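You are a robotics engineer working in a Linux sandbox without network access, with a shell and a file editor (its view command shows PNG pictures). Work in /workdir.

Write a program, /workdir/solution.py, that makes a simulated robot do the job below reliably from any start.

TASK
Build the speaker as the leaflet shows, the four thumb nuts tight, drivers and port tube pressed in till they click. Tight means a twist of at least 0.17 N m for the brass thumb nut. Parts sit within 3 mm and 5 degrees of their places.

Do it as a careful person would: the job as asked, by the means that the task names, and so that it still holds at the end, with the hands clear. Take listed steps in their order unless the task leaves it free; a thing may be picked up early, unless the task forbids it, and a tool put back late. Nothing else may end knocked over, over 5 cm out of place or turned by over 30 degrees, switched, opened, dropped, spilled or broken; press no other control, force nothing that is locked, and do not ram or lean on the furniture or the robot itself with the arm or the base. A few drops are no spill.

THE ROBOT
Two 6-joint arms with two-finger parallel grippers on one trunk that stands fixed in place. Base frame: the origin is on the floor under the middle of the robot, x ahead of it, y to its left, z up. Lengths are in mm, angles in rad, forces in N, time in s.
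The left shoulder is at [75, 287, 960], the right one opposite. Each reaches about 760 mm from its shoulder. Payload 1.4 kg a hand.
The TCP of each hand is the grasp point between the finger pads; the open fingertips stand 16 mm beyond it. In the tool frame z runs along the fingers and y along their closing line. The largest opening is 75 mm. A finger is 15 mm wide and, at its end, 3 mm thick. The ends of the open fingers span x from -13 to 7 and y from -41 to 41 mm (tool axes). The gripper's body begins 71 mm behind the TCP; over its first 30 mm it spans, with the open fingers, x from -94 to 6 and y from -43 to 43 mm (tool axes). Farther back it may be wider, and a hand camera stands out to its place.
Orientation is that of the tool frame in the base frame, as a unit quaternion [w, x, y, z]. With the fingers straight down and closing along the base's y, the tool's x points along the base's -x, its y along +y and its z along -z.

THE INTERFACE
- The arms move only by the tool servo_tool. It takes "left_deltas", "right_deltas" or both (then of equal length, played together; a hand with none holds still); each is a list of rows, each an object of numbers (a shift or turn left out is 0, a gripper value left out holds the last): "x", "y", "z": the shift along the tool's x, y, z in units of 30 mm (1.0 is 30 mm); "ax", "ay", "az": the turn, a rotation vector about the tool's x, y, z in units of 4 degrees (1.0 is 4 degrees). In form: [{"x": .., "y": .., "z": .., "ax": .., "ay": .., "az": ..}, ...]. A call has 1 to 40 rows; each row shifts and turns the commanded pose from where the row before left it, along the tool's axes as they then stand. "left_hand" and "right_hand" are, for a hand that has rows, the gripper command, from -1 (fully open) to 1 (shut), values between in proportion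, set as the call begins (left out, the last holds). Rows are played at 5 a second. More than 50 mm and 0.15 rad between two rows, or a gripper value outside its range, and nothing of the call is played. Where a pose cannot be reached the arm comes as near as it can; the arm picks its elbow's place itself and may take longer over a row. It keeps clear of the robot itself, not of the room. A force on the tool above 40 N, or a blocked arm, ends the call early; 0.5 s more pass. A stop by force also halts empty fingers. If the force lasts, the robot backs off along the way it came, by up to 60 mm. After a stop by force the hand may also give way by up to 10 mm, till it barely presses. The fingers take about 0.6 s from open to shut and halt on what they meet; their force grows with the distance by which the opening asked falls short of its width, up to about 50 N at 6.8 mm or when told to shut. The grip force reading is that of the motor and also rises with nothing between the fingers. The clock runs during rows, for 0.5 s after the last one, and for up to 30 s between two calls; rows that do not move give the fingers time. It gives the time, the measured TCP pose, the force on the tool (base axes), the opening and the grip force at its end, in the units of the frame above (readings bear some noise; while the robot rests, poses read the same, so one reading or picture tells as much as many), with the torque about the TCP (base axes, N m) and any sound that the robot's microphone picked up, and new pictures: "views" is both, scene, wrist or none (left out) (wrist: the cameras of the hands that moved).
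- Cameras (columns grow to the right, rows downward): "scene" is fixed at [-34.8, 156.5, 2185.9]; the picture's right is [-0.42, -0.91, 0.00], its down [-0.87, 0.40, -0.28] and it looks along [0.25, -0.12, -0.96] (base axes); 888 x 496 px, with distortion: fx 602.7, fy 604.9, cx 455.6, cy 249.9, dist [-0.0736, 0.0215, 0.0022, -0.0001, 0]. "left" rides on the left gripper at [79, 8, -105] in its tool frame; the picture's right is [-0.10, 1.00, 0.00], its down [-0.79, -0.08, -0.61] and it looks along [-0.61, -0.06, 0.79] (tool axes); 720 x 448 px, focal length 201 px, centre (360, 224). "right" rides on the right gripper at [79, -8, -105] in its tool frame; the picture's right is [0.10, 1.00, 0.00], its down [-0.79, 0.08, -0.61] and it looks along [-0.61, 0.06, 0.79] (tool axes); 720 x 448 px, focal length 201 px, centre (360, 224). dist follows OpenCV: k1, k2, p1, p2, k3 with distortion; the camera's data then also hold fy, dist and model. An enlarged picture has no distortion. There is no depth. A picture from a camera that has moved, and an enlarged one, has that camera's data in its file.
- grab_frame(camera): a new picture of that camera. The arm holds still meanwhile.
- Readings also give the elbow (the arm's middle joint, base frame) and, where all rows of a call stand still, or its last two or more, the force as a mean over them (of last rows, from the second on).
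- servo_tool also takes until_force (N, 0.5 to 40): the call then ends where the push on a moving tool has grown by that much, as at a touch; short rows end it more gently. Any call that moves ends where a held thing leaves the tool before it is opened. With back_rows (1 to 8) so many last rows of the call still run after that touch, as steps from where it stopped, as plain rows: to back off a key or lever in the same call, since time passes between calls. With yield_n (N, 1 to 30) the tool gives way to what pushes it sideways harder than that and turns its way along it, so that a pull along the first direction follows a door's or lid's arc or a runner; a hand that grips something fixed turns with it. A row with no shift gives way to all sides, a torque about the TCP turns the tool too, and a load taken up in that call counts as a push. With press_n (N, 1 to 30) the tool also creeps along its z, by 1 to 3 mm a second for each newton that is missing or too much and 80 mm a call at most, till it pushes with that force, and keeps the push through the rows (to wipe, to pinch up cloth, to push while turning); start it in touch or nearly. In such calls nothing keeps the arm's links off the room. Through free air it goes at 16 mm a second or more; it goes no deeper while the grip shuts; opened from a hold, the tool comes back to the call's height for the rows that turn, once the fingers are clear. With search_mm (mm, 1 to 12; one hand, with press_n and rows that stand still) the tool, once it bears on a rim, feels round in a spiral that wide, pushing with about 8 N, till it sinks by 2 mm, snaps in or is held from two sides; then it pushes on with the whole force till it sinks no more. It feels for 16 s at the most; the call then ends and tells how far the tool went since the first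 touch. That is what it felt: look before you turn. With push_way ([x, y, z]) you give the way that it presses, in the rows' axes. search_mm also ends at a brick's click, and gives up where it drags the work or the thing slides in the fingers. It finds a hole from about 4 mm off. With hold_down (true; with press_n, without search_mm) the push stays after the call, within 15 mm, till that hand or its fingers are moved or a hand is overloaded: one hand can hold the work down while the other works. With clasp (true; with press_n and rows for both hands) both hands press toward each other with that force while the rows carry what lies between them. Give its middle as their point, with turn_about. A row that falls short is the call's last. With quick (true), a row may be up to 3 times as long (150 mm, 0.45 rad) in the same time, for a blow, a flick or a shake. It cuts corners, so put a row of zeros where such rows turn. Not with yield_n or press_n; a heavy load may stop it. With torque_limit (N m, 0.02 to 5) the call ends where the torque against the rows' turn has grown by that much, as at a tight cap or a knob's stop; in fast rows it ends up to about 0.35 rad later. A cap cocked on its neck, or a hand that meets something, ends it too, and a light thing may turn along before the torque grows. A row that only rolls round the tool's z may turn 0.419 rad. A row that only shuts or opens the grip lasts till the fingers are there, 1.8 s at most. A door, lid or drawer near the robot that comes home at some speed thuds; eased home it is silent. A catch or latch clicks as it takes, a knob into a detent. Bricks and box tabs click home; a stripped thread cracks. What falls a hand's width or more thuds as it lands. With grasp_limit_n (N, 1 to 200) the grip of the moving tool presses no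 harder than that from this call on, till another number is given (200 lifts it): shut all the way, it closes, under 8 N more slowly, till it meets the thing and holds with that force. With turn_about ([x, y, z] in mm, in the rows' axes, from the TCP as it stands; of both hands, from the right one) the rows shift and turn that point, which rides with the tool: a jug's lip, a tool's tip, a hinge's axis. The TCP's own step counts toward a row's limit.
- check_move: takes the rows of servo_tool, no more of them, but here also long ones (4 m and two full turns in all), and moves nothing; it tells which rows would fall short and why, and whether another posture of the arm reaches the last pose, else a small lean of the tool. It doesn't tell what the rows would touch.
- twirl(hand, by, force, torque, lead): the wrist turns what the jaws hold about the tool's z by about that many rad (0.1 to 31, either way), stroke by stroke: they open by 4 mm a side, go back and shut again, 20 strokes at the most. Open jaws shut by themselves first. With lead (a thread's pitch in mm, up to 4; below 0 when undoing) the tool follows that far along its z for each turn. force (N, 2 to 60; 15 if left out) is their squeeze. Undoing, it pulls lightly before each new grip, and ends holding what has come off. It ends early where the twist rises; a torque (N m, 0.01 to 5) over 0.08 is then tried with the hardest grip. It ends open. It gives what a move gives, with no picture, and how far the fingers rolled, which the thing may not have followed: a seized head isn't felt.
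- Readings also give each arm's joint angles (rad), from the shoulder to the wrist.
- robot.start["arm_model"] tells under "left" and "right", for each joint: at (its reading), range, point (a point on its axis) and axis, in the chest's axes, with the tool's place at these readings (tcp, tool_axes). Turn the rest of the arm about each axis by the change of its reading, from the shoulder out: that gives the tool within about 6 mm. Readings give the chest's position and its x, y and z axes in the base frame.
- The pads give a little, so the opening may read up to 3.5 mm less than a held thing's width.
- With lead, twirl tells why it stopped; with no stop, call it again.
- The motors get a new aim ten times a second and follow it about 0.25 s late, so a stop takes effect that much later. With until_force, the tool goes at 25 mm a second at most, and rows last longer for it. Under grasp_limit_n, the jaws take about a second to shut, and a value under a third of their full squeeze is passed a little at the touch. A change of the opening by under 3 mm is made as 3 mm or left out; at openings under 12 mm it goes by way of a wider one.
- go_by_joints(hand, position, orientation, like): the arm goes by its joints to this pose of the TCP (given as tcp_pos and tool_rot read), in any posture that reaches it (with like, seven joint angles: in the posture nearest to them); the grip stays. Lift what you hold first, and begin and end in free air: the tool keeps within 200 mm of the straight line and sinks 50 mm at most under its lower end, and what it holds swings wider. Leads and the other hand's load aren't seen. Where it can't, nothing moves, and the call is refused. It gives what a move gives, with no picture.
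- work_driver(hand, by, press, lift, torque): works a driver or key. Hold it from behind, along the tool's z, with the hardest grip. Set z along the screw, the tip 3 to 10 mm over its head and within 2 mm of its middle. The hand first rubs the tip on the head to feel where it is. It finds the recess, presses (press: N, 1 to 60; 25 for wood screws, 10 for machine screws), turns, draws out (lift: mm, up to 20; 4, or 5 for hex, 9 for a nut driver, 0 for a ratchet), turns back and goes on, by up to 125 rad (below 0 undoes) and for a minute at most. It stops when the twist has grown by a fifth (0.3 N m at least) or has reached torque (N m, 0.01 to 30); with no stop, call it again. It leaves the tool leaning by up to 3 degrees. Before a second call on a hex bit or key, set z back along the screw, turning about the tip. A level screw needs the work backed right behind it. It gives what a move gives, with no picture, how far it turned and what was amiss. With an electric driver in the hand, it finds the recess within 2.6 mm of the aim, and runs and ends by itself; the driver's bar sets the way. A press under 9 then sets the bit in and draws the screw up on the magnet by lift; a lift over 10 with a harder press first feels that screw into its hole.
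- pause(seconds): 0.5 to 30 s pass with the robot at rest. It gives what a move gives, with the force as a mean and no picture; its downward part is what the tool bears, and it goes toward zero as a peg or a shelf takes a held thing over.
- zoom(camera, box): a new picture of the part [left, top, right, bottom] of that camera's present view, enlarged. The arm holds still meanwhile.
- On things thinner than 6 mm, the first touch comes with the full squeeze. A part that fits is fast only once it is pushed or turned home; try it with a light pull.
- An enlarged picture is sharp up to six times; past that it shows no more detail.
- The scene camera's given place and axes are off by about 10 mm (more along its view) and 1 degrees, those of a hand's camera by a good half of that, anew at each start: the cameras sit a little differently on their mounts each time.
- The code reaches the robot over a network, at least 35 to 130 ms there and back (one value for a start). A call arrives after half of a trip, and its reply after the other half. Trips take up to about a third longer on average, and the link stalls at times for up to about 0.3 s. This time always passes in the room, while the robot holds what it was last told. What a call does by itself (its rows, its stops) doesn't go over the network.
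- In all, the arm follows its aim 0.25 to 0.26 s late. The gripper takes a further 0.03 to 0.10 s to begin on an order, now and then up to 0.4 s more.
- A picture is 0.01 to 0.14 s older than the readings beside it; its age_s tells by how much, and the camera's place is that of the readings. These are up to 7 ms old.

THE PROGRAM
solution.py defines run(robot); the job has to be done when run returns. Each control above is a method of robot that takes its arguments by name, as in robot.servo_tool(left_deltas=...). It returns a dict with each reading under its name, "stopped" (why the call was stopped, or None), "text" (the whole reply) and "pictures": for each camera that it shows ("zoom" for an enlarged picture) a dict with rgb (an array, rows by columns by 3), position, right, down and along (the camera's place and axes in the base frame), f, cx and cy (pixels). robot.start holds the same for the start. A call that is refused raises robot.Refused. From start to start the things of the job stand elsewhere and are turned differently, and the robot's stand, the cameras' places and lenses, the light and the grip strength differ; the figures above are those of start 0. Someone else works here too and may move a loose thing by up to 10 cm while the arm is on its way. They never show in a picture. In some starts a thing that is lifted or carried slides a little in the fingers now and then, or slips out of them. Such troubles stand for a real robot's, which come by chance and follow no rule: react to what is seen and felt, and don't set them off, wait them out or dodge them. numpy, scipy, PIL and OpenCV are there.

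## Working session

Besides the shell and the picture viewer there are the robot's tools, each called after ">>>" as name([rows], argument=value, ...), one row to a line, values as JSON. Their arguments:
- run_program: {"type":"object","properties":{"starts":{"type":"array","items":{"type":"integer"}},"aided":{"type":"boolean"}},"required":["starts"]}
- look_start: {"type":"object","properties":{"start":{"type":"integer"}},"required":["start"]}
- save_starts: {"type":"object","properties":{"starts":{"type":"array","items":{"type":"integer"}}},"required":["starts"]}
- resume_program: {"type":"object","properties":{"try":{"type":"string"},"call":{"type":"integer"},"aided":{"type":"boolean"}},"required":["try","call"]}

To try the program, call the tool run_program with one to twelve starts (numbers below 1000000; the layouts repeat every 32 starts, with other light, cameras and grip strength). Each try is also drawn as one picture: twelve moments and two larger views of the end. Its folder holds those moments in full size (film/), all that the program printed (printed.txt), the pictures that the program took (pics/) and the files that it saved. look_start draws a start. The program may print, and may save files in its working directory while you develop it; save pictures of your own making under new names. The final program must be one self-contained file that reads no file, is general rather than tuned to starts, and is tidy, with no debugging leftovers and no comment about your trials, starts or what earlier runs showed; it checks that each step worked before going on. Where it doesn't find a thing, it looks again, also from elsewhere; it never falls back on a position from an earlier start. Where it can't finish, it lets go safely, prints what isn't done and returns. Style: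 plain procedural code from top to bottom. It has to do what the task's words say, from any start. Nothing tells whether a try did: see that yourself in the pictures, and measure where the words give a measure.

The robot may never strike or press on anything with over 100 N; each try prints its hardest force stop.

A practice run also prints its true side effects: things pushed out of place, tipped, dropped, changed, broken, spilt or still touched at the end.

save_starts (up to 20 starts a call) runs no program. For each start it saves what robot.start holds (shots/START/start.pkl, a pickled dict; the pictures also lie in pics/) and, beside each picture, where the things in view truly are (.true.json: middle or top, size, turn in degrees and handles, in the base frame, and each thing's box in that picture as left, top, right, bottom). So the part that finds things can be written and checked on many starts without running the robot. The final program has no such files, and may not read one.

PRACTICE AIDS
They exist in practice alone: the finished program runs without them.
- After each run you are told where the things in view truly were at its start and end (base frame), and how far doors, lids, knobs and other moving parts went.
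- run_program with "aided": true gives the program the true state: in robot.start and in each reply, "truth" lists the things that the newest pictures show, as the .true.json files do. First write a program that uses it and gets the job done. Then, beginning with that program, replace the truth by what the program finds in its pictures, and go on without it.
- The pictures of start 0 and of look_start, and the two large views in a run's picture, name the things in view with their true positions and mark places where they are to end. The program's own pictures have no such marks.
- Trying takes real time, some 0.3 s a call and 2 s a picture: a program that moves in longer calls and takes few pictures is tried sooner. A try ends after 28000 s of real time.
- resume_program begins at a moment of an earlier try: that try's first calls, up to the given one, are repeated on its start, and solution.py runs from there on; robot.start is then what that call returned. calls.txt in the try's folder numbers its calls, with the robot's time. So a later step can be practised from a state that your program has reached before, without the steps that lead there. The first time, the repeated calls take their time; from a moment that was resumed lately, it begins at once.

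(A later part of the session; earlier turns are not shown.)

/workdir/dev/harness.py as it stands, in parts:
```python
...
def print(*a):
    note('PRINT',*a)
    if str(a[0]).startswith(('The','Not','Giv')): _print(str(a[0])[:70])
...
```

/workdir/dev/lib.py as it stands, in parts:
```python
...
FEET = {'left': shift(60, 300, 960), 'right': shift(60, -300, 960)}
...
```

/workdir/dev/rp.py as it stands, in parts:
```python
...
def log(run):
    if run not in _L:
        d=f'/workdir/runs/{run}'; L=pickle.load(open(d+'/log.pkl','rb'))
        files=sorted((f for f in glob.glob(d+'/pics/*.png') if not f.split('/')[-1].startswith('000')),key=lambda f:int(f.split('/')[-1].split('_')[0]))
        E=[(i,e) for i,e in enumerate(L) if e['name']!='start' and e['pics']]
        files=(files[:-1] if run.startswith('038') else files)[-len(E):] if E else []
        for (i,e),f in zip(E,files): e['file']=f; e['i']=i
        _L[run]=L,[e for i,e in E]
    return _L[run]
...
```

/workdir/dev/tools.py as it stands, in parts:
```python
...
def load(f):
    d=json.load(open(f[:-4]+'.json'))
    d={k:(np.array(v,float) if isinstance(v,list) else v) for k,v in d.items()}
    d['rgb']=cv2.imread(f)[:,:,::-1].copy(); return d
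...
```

>>> run_program(starts=[217,249,281,313,216,200], aided=true)

```text
start 217: the program ran to its end; ended at 1758 s after 759 calls; force stops 0; side effects: none; picture: runs/046_start217/film.png
truly, at the start (base frame, mm): speaker cabinet middle [492.0, -14.0, 794.0], turned -96.0 degrees; crossover middle [515.0, 216.0, 766.0], turned 121.0 degrees; window brace middle [515.0, 383.0, 782.0], turned -91.0 degrees; damping pad middle [426.0, 396.0, 768.0], turned 104.0 degrees; damping pad middle [448.0, 244.0, 768.0], turned 0.0 degrees; speaker baffle middle [632.0, 296.0, 768.0], turned -91.0 degrees; woofer middle [635.0, -282.0, 768.0], turned -90.0 degrees; woofer middle [572.0, -420.0, 768.0], turned -177.0 degrees; tweeter middle [483.0, -307.0, 761.0], turned 176.0 degrees; port tube middle [509.0, -415.0, 765.0], turned 10.0 degrees; brass thumb nut middle [719.0, -288.0, 747.0], turned 18.0 degrees; brass thumb nut middle [709.0, -174.0, 747.0], turned 24.0 degrees; brass thumb nut middle [404.0, -324.0, 755.0], turned -1.0 degrees; brass thumb nut middle [414.0, -398.0, 755.0], turned -64.0 degrees; cabinet parts board middle [544.0, 297.0, 753.0], turned -91.0 degrees; driver parts board middle [545.0, -362.0, 746.0], turned -90.0 degrees
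truly, at the end (base frame, mm): speaker cabinet middle [408.0, 15.0, 794.0], turned -92.0 degrees; window brace middle [409.0, 9.0, 789.0], turned 178.0 degrees; damping pad middle [407.0, -43.0, 775.0], turned 89.0 degrees; damping pad middle [411.0, 101.0, 775.0], turned 88.0 degrees; speaker baffle middle [408.0, 7.0, 831.0], turned -92.0 degrees; woofer middle [411.0, 89.0, 826.0], turned -30.0 degrees; woofer middle [407.0, -24.0, 826.0], turned -110.0 degrees; tweeter middle [409.0, 32.0, 833.0], turned -108.0 degrees; port tube middle [406.0, -85.0, 819.0], turned -121.0 degrees; brass thumb nut middle [452.0, 130.0, 844.0], turned -169.0 degrees; brass thumb nut middle [364.0, -116.0, 844.0], turned -60.0 degrees; brass thumb nut middle [444.0, -118.0, 844.0], turned -35.0 degrees; brass thumb nut middle [372.0, 132.0, 844.0], turned -49.0 degrees
The speaker is built.
JUDGE []
t 1757 real 1658 from 05:17

start 249: the program ran to its end; ended at 1533 s after 679 calls; force stops 0; side effects: none; picture: runs/046_start249/film.png
truly, at the start (base frame, mm): speaker cabinet middle [492.0, -15.0, 794.0], turned -96.0 degrees; crossover middle [515.0, 215.0, 766.0], turned 121.0 degrees; window brace middle [515.0, 383.0, 782.0], turned -91.0 degrees; damping pad middle [427.0, 396.0, 768.0], turned 104.0 degrees; damping pad middle [448.0, 243.0, 768.0], turned -1.0 degrees; speaker baffle middle [632.0, 296.0, 768.0], turned -91.0 degrees; woofer middle [635.0, -282.0, 768.0], turned -90.0 degrees; woofer middle [572.0, -420.0, 768.0], turned -177.0 degrees; tweeter middle [483.0, -307.0, 761.0], turned 176.0 degrees; port tube middle [508.0, -415.0, 765.0], turned 10.0 degrees; brass thumb nut middle [719.0, -288.0, 747.0], turned 17.0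 degrees; brass thumb nut middle [709.0, -175.0, 747.0], turned 24.0 degrees; brass thumb nut middle [404.0, -324.0, 755.0], turned -1.0 degrees; brass thumb nut middle [414.0, -398.0, 755.0], turned -64.0 degrees; driver parts board middle [545.0, -362.0, 746.0], turned -90.0 degrees; cabinet parts board middle [544.0, 297.0, 753.0], turned -91.0 degrees
truly, at the end (base frame, mm): speaker cabinet middle [404.0, 11.0, 794.0], turned -92.0 degrees; window brace middle [404.0, 4.0, 789.0], turned 178.0 degrees; damping pad middle [402.0, -47.0, 775.0], turned 88.0 degrees; damping pad middle [407.0, 98.0, 775.0], turned 88.0 degrees; speaker baffle middle [403.0, 3.0, 831.0], turned -92.0 degrees; woofer middle [406.0, 86.0, 826.0], turned -45.0 degrees; woofer middle [402.0, -28.0, 826.0], turned -121.0 degrees; tweeter middle [404.0, 29.0, 833.0], turned -107.0 degrees; port tube middle [400.0, -89.0, 819.0], turned -91.0 degrees; brass thumb nut middle [447.0, 125.0, 844.0], turned 81.0 degrees; brass thumb nut middle [360.0, -120.0, 844.0], turned -19.0 degrees; brass thumb nut middle [440.0, -122.0, 844.0], turned -121.0 degrees; brass thumb nut middle [367.0, 128.0, 844.0], turned -30.0 degrees
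The speaker is built.
JUDGE []
t 1533 real 1380 from 05:17

start 281: the program ran to its end; ended at 1497 s after 645 calls; force stops 0; side effects: none; picture: runs/046_start281/film.png
truly, at the start (base frame, mm): speaker cabinet middle [492.0, -15.0, 794.0], turned -96.0 degrees; crossover middle [515.0, 215.0, 766.0], turned 121.0 degrees; window brace middle [515.0, 383.0, 782.0], turned -91.0 degrees; damping pad middle [427.0, 396.0, 768.0], turned 104.0 degrees; damping pad middle [448.0, 243.0, 768.0], turned -1.0 degrees; speaker baffle middle [632.0, 296.0, 768.0], turned -91.0 degrees; woofer middle [635.0, -282.0, 768.0], turned -90.0 degrees; woofer middle [572.0, -420.0, 768.0], turned -177.0 degrees; tweeter middle [483.0, -307.0, 761.0], turned 176.0 degrees; port tube middle [508.0, -415.0, 765.0], turned 10.0 degrees; brass thumb nut middle [719.0, -288.0, 747.0], turned 17.0 degrees; brass thumb nut middle [709.0, -175.0, 747.0], turned 24.0 degrees; brass thumb nut middle [404.0, -324.0, 755.0], turned -1.0 degrees; brass thumb nut middle [414.0, -398.0, 755.0], turned -64.0 degrees; driver parts board middle [545.0, -362.0, 746.0], turned -90.0 degrees; cabinet parts board middle [544.0, 297.0, 753.0], turned -91.0 degrees
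truly, at the end (base frame, mm): speaker cabinet middle [406.0, 13.0, 794.0], turned -93.0 degrees; window brace middle [406.0, 7.0, 789.0], turned 178.0 degrees; damping pad middle [404.0, -46.0, 775.0], turned 87.0 degrees; damping pad middle [410.0, 99.0, 775.0], turned 87.0 degrees; speaker baffle middle [405.0, 4.0, 831.0], turned -93.0 degrees; woofer middle [409.0, 87.0, 826.0], turned -32.0 degrees; woofer middle [404.0, -27.0, 826.0], turned 99.0 degrees; tweeter middle [407.0, 30.0, 833.0], turned -107.0 degrees; port tube middle [401.0, -88.0, 819.0], turned -90.0 degrees; brass thumb nut middle [451.0, 127.0, 844.0], turned 104.0 degrees; brass thumb nut middle [360.0, -117.0, 844.0], turned -110.0 degrees; brass thumb nut middle [440.0, -121.0, 844.0], turned 40.0 degrees; brass thumb nut middle [371.0, 131.0, 844.0], turned 27.0 degrees
The speaker is built.
JUDGE []
t 1496 real 1349 from 05:17

start 313: the program ran to its end; ended at 1371 s after 600 calls; force stops 0; side effects: none; picture: runs/046_start313/film.png
truly, at the start (base frame, mm): speaker cabinet middle [492.0, -15.0, 794.0], turned -96.0 degrees; crossover middle [515.0, 215.0, 766.0], turned 121.0 degrees; window brace middle [515.0, 383.0, 782.0], turned -91.0 degrees; damping pad middle [427.0, 396.0, 768.0], turned 104.0 degrees; damping pad middle [448.0, 243.0, 768.0], turned -1.0 degrees; speaker baffle middle [632.0, 296.0, 768.0], turned -91.0 degrees; woofer middle [635.0, -282.0, 768.0], turned -90.0 degrees; woofer middle [572.0, -420.0, 768.0], turned -177.0 degrees; tweeter middle [483.0, -307.0, 761.0], turned 176.0 degrees; port tube middle [508.0, -415.0, 765.0], turned 10.0 degrees; brass thumb nut middle [719.0, -288.0, 747.0], turned 17.0 degrees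; brass thumb nut middle [709.0, -175.0, 747.0], turned 24.0 degrees; brass thumb nut middle [404.0, -324.0, 755.0], turned -1.0 degrees; brass thumb nut middle [414.0, -398.0, 755.0], turned -64.0 degrees; driver parts board middle [545.0, -362.0, 746.0], turned -90.0 degrees; cabinet parts board middle [544.0, 297.0, 753.0], turned -91.0 degrees
truly, at the end (base frame, mm): speaker cabinet middle [404.0, 13.0, 794.0], turned -91.0 degrees; crossover middle [405.0, 50.0, 769.0], turned -92.0 degrees; window brace middle [404.0, 6.0, 789.0], turned 179.0 degrees; damping pad middle [402.0, -45.0, 775.0], turned 88.0 degrees; damping pad middle [407.0, 99.0, 775.0], turned 90.0 degrees; speaker baffle middle [404.0, 6.0, 831.0], turned -91.0 degrees; woofer middle [635.0, -282.0, 768.0], turned -90.0 degrees; woofer middle [572.0, -420.0, 768.0], turned -177.0 degrees; tweeter middle [483.0, -307.0, 761.0], turned 176.0 degrees; port tube middle [512.0, -432.0, 765.0], turned -70.0 degrees; brass thumb nut middle [769.0, -360.0, 747.0], turned 17.0 degrees; brass thumb nut middle [361.0, -118.0, 850.0], turned 52.0 degrees; brass thumb nut middle [441.0, -120.0, 850.0], turned 83.0 degrees; brass thumb nut middle [367.0, 130.0, 850.0], turned -54.0 degrees
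Giving up: it did not work in 24 attempts
Not done: thumb nut, thumb nut, thumb nut, thumb nut, woofer, woofer, 
JUDGE ['thumb nut [ 0.3 -0.7  6. ] y0 t0', 'thumb nut [-0.3  1.   6. ] y0 t0', 'thumb nut [-0.3 -0.7  6. ] y0 t0', 'thumb nut [ -0.3 -79.    6. ] y0 t0', 'woofer [364.9 236.1 -57. ] y0 t0', 'woofer [250.9 236.1 -57. ] y0 t0', 'tweeter [335.6  84.7 -71. ] y0 t0', 'port tube [342.6 115.8 -53.5] y0 t84']
t 1371 real 1171 from 05:17

start 216: the program ran to its end; ended at 1516 s after 713 calls; force stops 0; side effects: none; picture: runs/046_start216/film.png
truly, at the start (base frame, mm): speaker cabinet middle [538.0, -33.0, 794.0], turned -174.0 degrees; crossover middle [526.0, 158.0, 766.0], turned -2.0 degrees; window brace middle [515.0, 317.0, 782.0], turned -90.0 degrees; damping pad middle [444.0, 337.0, 768.0], turned -127.0 degrees; damping pad middle [445.0, 204.0, 768.0], turned -39.0 degrees; speaker baffle middle [633.0, 232.0, 768.0], turned -90.0 degrees; woofer middle [581.0, -198.0, 760.0], turned 107.0 degrees; woofer middle [653.0, -492.0, 768.0], turned 127.0 degrees; tweeter middle [451.0, -245.0, 753.0], turned 88.0 degrees; port tube middle [560.0, -425.0, 765.0], turned -11.0 degrees; brass thumb nut middle [511.0, -256.0, 747.0], turned -176.0 degrees; brass thumb nut middle [534.0, -357.0, 755.0], turned 62.0 degrees; brass thumb nut middle [486.0, -538.0, 755.0], turned -168.0 degrees; brass thumb nut middle [610.0, -409.0, 755.0], turned -123.0 degrees; cabinet parts board middle [545.0, 232.0, 753.0], turned -90.0 degrees; driver parts board middle [552.0, -434.0, 746.0], turned -91.0 degrees
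truly, at the end (base frame, mm): speaker cabinet middle [415.0, -61.0, 794.0], turned -89.0 degrees; crossover middle [415.0, -24.0, 769.0], turned -89.0 degrees; window brace middle [415.0, -67.0, 789.0], turned -179.0 degrees; damping pad middle [415.0, -118.0, 775.0], turned -90.0 degrees; damping pad middle [414.0, 25.0, 775.0], turned -90.0 degrees; speaker baffle middle [415.0, -69.0, 831.0], turned -89.0 degrees; woofer middle [414.0, 14.0, 826.0], turned 111.0 degrees; woofer middle [416.0, -100.0, 826.0], turned -147.0 degrees; tweeter middle [415.0, -43.0, 833.0], turned 103.0 degrees; port tube middle [417.0, -161.0, 819.0], turned 8.0 degrees; brass thumb nut middle [457.0, -192.0, 844.0], turned -151.0 degrees; brass thumb nut middle [374.0, 55.0, 844.0], turned -125.0 degrees; brass thumb nut middle [454.0, 56.0, 844.0], turned -152.0 degrees; brass thumb nut middle [377.0, -193.0, 844.0], turned -174.0 degrees
The speaker is built.
JUDGE []
t 1515 real 1478 from 05:17

start 200: the program ran to its end; ended at 1679 s after 761 calls; force stops 0; side effects: none; picture: runs/046_start200/film.png
truly, at the start (base frame, mm): speaker cabinet middle [493.0, 88.0, 794.0], turned -173.0 degrees; crossover middle [431.0, 221.0, 761.0], turned 14.0 degrees; window brace middle [448.0, 471.0, 782.0], turned -86.0 degrees; damping pad middle [368.0, 488.0, 768.0], turned -114.0 degrees; damping pad middle [362.0, 349.0, 768.0], turned 96.0 degrees; speaker baffle middle [572.0, 395.0, 768.0], turned -86.0 degrees; woofer middle [585.0, -146.0, 768.0], turned 38.0 degrees; woofer middle [510.0, -253.0, 768.0], turned 30.0 degrees; tweeter middle [390.0, -69.0, 753.0], turned -114.0 degrees; port tube middle [484.0, -355.0, 765.0], turned -119.0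 degrees; brass thumb nut middle [527.0, -71.0, 747.0], turned 173.0 degrees; brass thumb nut middle [481.0, -170.0, 755.0], turned 56.0 degrees; brass thumb nut middle [652.0, -296.0, 755.0], turned 51.0 degrees; brass thumb nut middle [591.0, -251.0, 755.0], turned 175.0 degrees; cabinet parts board middle [484.0, 389.0, 753.0], turned -86.0 degrees; driver parts board middle [506.0, -262.0, 746.0], turned -90.0 degrees
truly, at the end (base frame, mm): speaker cabinet middle [466.0, 99.0, 794.0], turned -120.0 degrees; crossover middle [484.0, 132.0, 769.0], turned -120.0 degrees; window brace middle [463.0, 94.0, 789.0], turned 150.0 degrees; damping pad middle [438.0, 48.0, 775.0], turned -120.0 degrees; damping pad middle [508.0, 173.0, 775.0], turned -120.0 degrees; speaker baffle middle [463.0, 92.0, 831.0], turned -120.0 degrees; woofer middle [504.0, 164.0, 826.0], turned 82.0 degrees; woofer middle [447.0, 65.0, 826.0], turned -146.0 degrees; tweeter middle [476.0, 114.0, 833.0], turned 114.0 degrees; port tube middle [416.0, 12.0, 819.0], turned 46.0 degrees; brass thumb nut middle [434.0, -35.0, 844.0], turned 155.0 degrees; brass thumb nut middle [490.0, 220.0, 844.0], turned 162.0 degrees; brass thumb nut middle [559.0, 180.0, 844.0], turned 28.0 degrees; brass thumb nut middle [365.0, 5.0, 844.0], turned 170.0 degrees; cabinet parts board middle [484.0, 389.0, 753.0], turned -86.0 degrees
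The speaker is built.
JUDGE []
t 1678 real 1569 from 05:17
```

```bash
cd /workdir && cp -r src /tmp/src_046; python3 dev/sumry.py 046 | cut -c1-420; dev/nt.sh 046_start313 200 600 190 | grep -E "PRINT|FORGET|TAKE|inspected|SET DOWN|taken|REPLAN|CHANGED" | awk '!s[substr($0,6,30)]++' | sed -n 1,24p; grep -n "JOINT_LOW\|JOINT_HIGH" src/b_kinematics.py | head -3
```

```text
046_start200: CAl CRl> CRl. PAl.... PAl. BRl.6 BAl.8 NUr.... NUr> NUl.... NUr.. NUr> NUl.. T T T T WOr> WOl.P WOr.P TWl.P TUr> TUl> TUl.8P <#760 The speaker is built.> 1679s
046_start216: CAr CRl.... PAl. <#105 damping pad is off its place> L PAl. PAl.... BRl.. BAl.. NUr.8 NUr.20 NUr.. NUr.... T T T T WOr.P WOr> WOr.P TWr.P TUr> TUr.P <#712 The speaker is built.> 1516s
046_start217: CAr CRl. PAl. PAl. BRl. BAl.. NUr <#171 r5 (right hand): held thing left tool; com> (#171 lost NU) LC--+ NUr..++ NUr.. NUr>+ NUr...+ NUr>+ NUl <#346 r6 (left hand): held thing left tool; comm> (#346 lost NU) LC-+ NUl.18 T T T t T WOr.P WOr.P TWr.P TUr> TUr.P <#758 The speaker is built.> 1757s
046_start249: CAr CRl. PAl. PAl. BRl. BAl. NUr <#169 r6 (right hand): held thing left tool; com> (#169 lost NU) LC--+ NUr.9++ NUr... NUr>+ NUr..+ NUr>+ NUl... T T T T WOr.P WOr.P TWr.P TUr> TUr.P <#678 The speaker is built.> 1533s
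046_start281: CAr CRl.. PAl. PAl. BRl.. BAl.... NUr.. NUr.8 NUr> NUr.. NUr>+~ NUr> NUl... T T T T WOr.P WOr.P TWr.P TUr> TUr.P <#644 The speaker is built.> 1497s
046_start313: CAr CRl. PAl. PAl. BRl. BAl. NUr... NUr.7 NUr> NUr... NUr>+~ NUr> <#295 thumb nut was missed> (#295 lost NU) LC+ (#309 lost NU) <#309 no way was found to bring a thumb nut to i> LC+ (#322 lost NU) <#322 no way was found to bring a thumb nut to i> LC+ (#335 lost NU) <#335 no way was found to bring a thumb nut to i> LC+ (#348 lost NU) <#348 no way was found to bring a thumb nut to i> LC+ (#361 lost NU) <#
#236 TAKE thumb nut (707.0 -164.0 753.5 y-3.0 t2.3) right span 23.9 (698.5 -165.7 756.7 y-166.6 t46.8) merit 0.15 stop (418.7 -320.4 764.5 y-45.0 t20.0)
#242 taken F [ 0.5 0.1 -1.1] T [-0.01 -0.04 0.03] w 22.2 g 56.8 
#242 SET DOWN (418.7 -320.4 764.5 y-45.0 t20.0)
#252 TAKE thumb nut (415.0 -314.8 763.0 y-42.4 t0.9) right span 23.9 (414.1 -313.4 769.9 y122.6 t8.4) merit 0.98 final (356.6 -112.7 857.5 y29.4 t0.0)
#258 taken F [-1. 0.9 -1.5] T [-0.04 -0.04 0. ] w 21.4 g 56.9 
#279 TAKE thumb nut (717.6 -276.9 755.2 y2.2 t0.9) right span 23.9 (707.7 -277.3 762.1 y-177.7 t44.9) merit 0.02 stop (550.8 85.8 756.5 y90.0 t20.0)
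#288 inspected True (716.7 -274.0 746.8 y0.1 t0.1) up 1.00 TRUE ['719 -288 747 y17 t0', '361 -118 850 y52 t0', '441 -120 850 y83 t0', '367 130 850 y-54 t0']
#288 REPLAN
#290 TAKE thumb nut (716.7 -274.0 754.3 y0.1 t0.1) right span 23.9 (707.0 -274.0 761.4 y-179.8 t43.9) merit 0.01 stop (550.8 85.8 756.5 y90.0 t20.0)
#295 PRINT the thumb nut was missed; trying again
#295 FORGET thumb nut (716.7 -274.1 754.3 y0.1 t0.1)
#301 CHANGED thumb nut ['(758.0 -352.0 747.5 y0.0 t0.0)', '(694.0 -280.0 755.5 y0.0 t0.0)'] TRUE ['769 -360 747 y17 t0', '361 -118 850 y52 t0', '441 -120 850 y83 t0', '367 130 850 y-54 t0'] 
#307 inspected True (768.8 -344.8 745.3 y175.8 t0.7) up 1.00 TRUE ['769 -360 747 y17 t0', '361 -118 850 y52 t0', '441 -120 850 y83 t0', '367 130 850 y-54 t0']
#309 FORGET thumb nut (768.9 -344.8 752.8 y175.8 t0.7)
#309 PRINT no way was found to bring a thumb nut to its place; trying again
#314 CHANGED thumb nut [] TRUE ['769 -360 747 y17 t0', '361 -118 850 y52 t0', '441 -120 850 y83 t0', '367 130 850 y-54 t0'] cab ['404 13 794 y-91 t0'] (396.6 17.8 794.5 y0.0 t0.0)
#320 inspected True (768.6 -346.1 745.5 y179.4 t0.6) up 1.00 TRUE ['769 -360 747 y17 t0', '361 -118 850 y52 t0', '441 -120 850 y83 t0', '367 130 850 y-54 t0']
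#322 FORGET thumb nut (768.7 -346.1 753.0 y179.4 t0.6)
#333 inspected True (768.7 -344.5 745.5 y179.5 t0.5) up 1.00 TRUE ['769 -360 747 y17 t0', '361 -118 850 y52 t0', '441 -120 850 y83 t0', '367 130 850 y-54 t0']
#335 FORGET thumb nut (768.8 -344.5 753.0 y179.5 t0.5)
#346 inspected True (768.9 -344.4 745.4 y-174.9 t0.7) up 1.00 TRUE ['769 -360 747 y17 t0', '361 -118 850 y52 t0', '441 -120 850 y83 t0', '367 130 850 y-54 t0']
#348 FORGET thumb nut (769.0 -344.5 752.9 y-174.9 t0.7)
#359 inspected True (768.9 -344.7 745.7 y-172.0 t0.6) up 1.00 TRUE ['769 -360 747 y17 t0', '361 -118 850 y52 t0', '441 -120 850 y83 t0', '367 130 850 y-54 t0']
#361 FORGET thumb nut (769.0 -344.7 753.2 y-172.0 t0.6)
6:JOINT_LOW = np.array([-140.0, -88.0, 42.0, -88.0, -88.0, -118.0])
7:JOINT_HIGH = np.array([140.0, 118.0, 175.0, 88.0, 88.0, 118.0])
84:    return np.minimum(joints - JOINT_LOW, JOINT_HIGH - joints).min(-1)
```

```bash
cd /workdir/dev; cat > t2.py <<'E'
from rp import *
import os,re
T={}
for d in sorted(glob.glob('/workdir/runs/03[89]_*')+glob.glob('/workdir/runs/04[0156]_*')):
    n=int(d.split('start')[-1])%32
    if n in T: continue
    t=pickle.load(open(d+'/log.pkl','rb'))[0]['r'].get('truth')
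    if t: T[n]=t
pickle.dump(T,open('/tmp/layouts.pkl','wb')); print(len(T))
rng=np.random.default_rng(0); P=[]
for n,t in sorted(T.items()):
    p=[]
    for x in t:
        if 'board' in x['name'] or 'plug' in x['name'] or 'cabinet' in x['name']: continue
        a=rng.uniform(0,6.283,2000); r=rng.uniform(50,100,2000); q=np.array(x['centre'][:2])+np.c_[r*np.cos(a),r*np.sin(a)]
        d=np.min([np.linalg.norm(q-f[:2,3],axis=1) for f in FEET.values()],0); p.append((d>658).mean())
    P.append(np.mean(p))
print(np.round(P,3),np.mean(P))
# moves by someone
for d in sorted(glob.glob('/workdir/runs/03[89]_*')+glob.glob('/workdir/runs/04[0156]_*')):
    L=pickle.load(open(d+'/log.pkl','rb')); prev=None; out=[]
    for i,e in enumerate(L):
        t=e['r'].get('truth')
        if not t: continue
        if prev:
            for x in t:
                if 'board' in x['name']: continue
                same=[y for y in prev if y['name']==x['name']]
                if not same or min(np.linalg.norm(np.subtract(y['centre'],x['centre'])) for y in same)<25: continue
                for y in same:
                    dd=np.subtract(x['centre'],y['centre'])
                    if abs(y['yaw']-x['yaw'])<=1 and abs(dd[2])<10 and np.linalg.norm(dd)<110 and min(np.linalg.norm(np.subtract(y['centre'],z['centre'])) for z in t if z['name']==x['name'])>20 and x['centre'][2]<800: out.append((i,x['name'][-8:],[int(v) for v in y['centre'][:2]],[int(v) for v in dd]))
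        prev=t
    if out: print(os.path.basename(d),out[:3])
E
python3 t2.py
```

```text
32
[0.   0.   0.   0.   0.   0.   0.   0.   0.01 0.   0.   0.02 0.   0.   0.   0.   0.   0.   0.   0.05 0.   0.   0.   0.   0.03 0.09 0.   0.   0.   0.   0.   0.  ] 0.006658653846153846
039_start109 [(53, 'rossover', [352, 218], [-25, -95, -7])]
039_start110 [(721, 'ort tube', [315, -35], [-38, -6, 0])]
040_start127 [(201, 'humb nut', [576, -114], [-45, 27, 0])]
041_start128 [(438, 'humb nut', [319, -37], [-36, 54, 0])]
041_start143 [(163, 'ping pad', [365, 445], [40, -45, 0])]
041_start153 [(40, ' cabinet', [492, -14], [-27, -10, -1]), (265, 'humb nut', [404, -324], [14, 55, 0])]
046_start313 [(294, 'humb nut', [719, -288], [50, -72, 0])]
```

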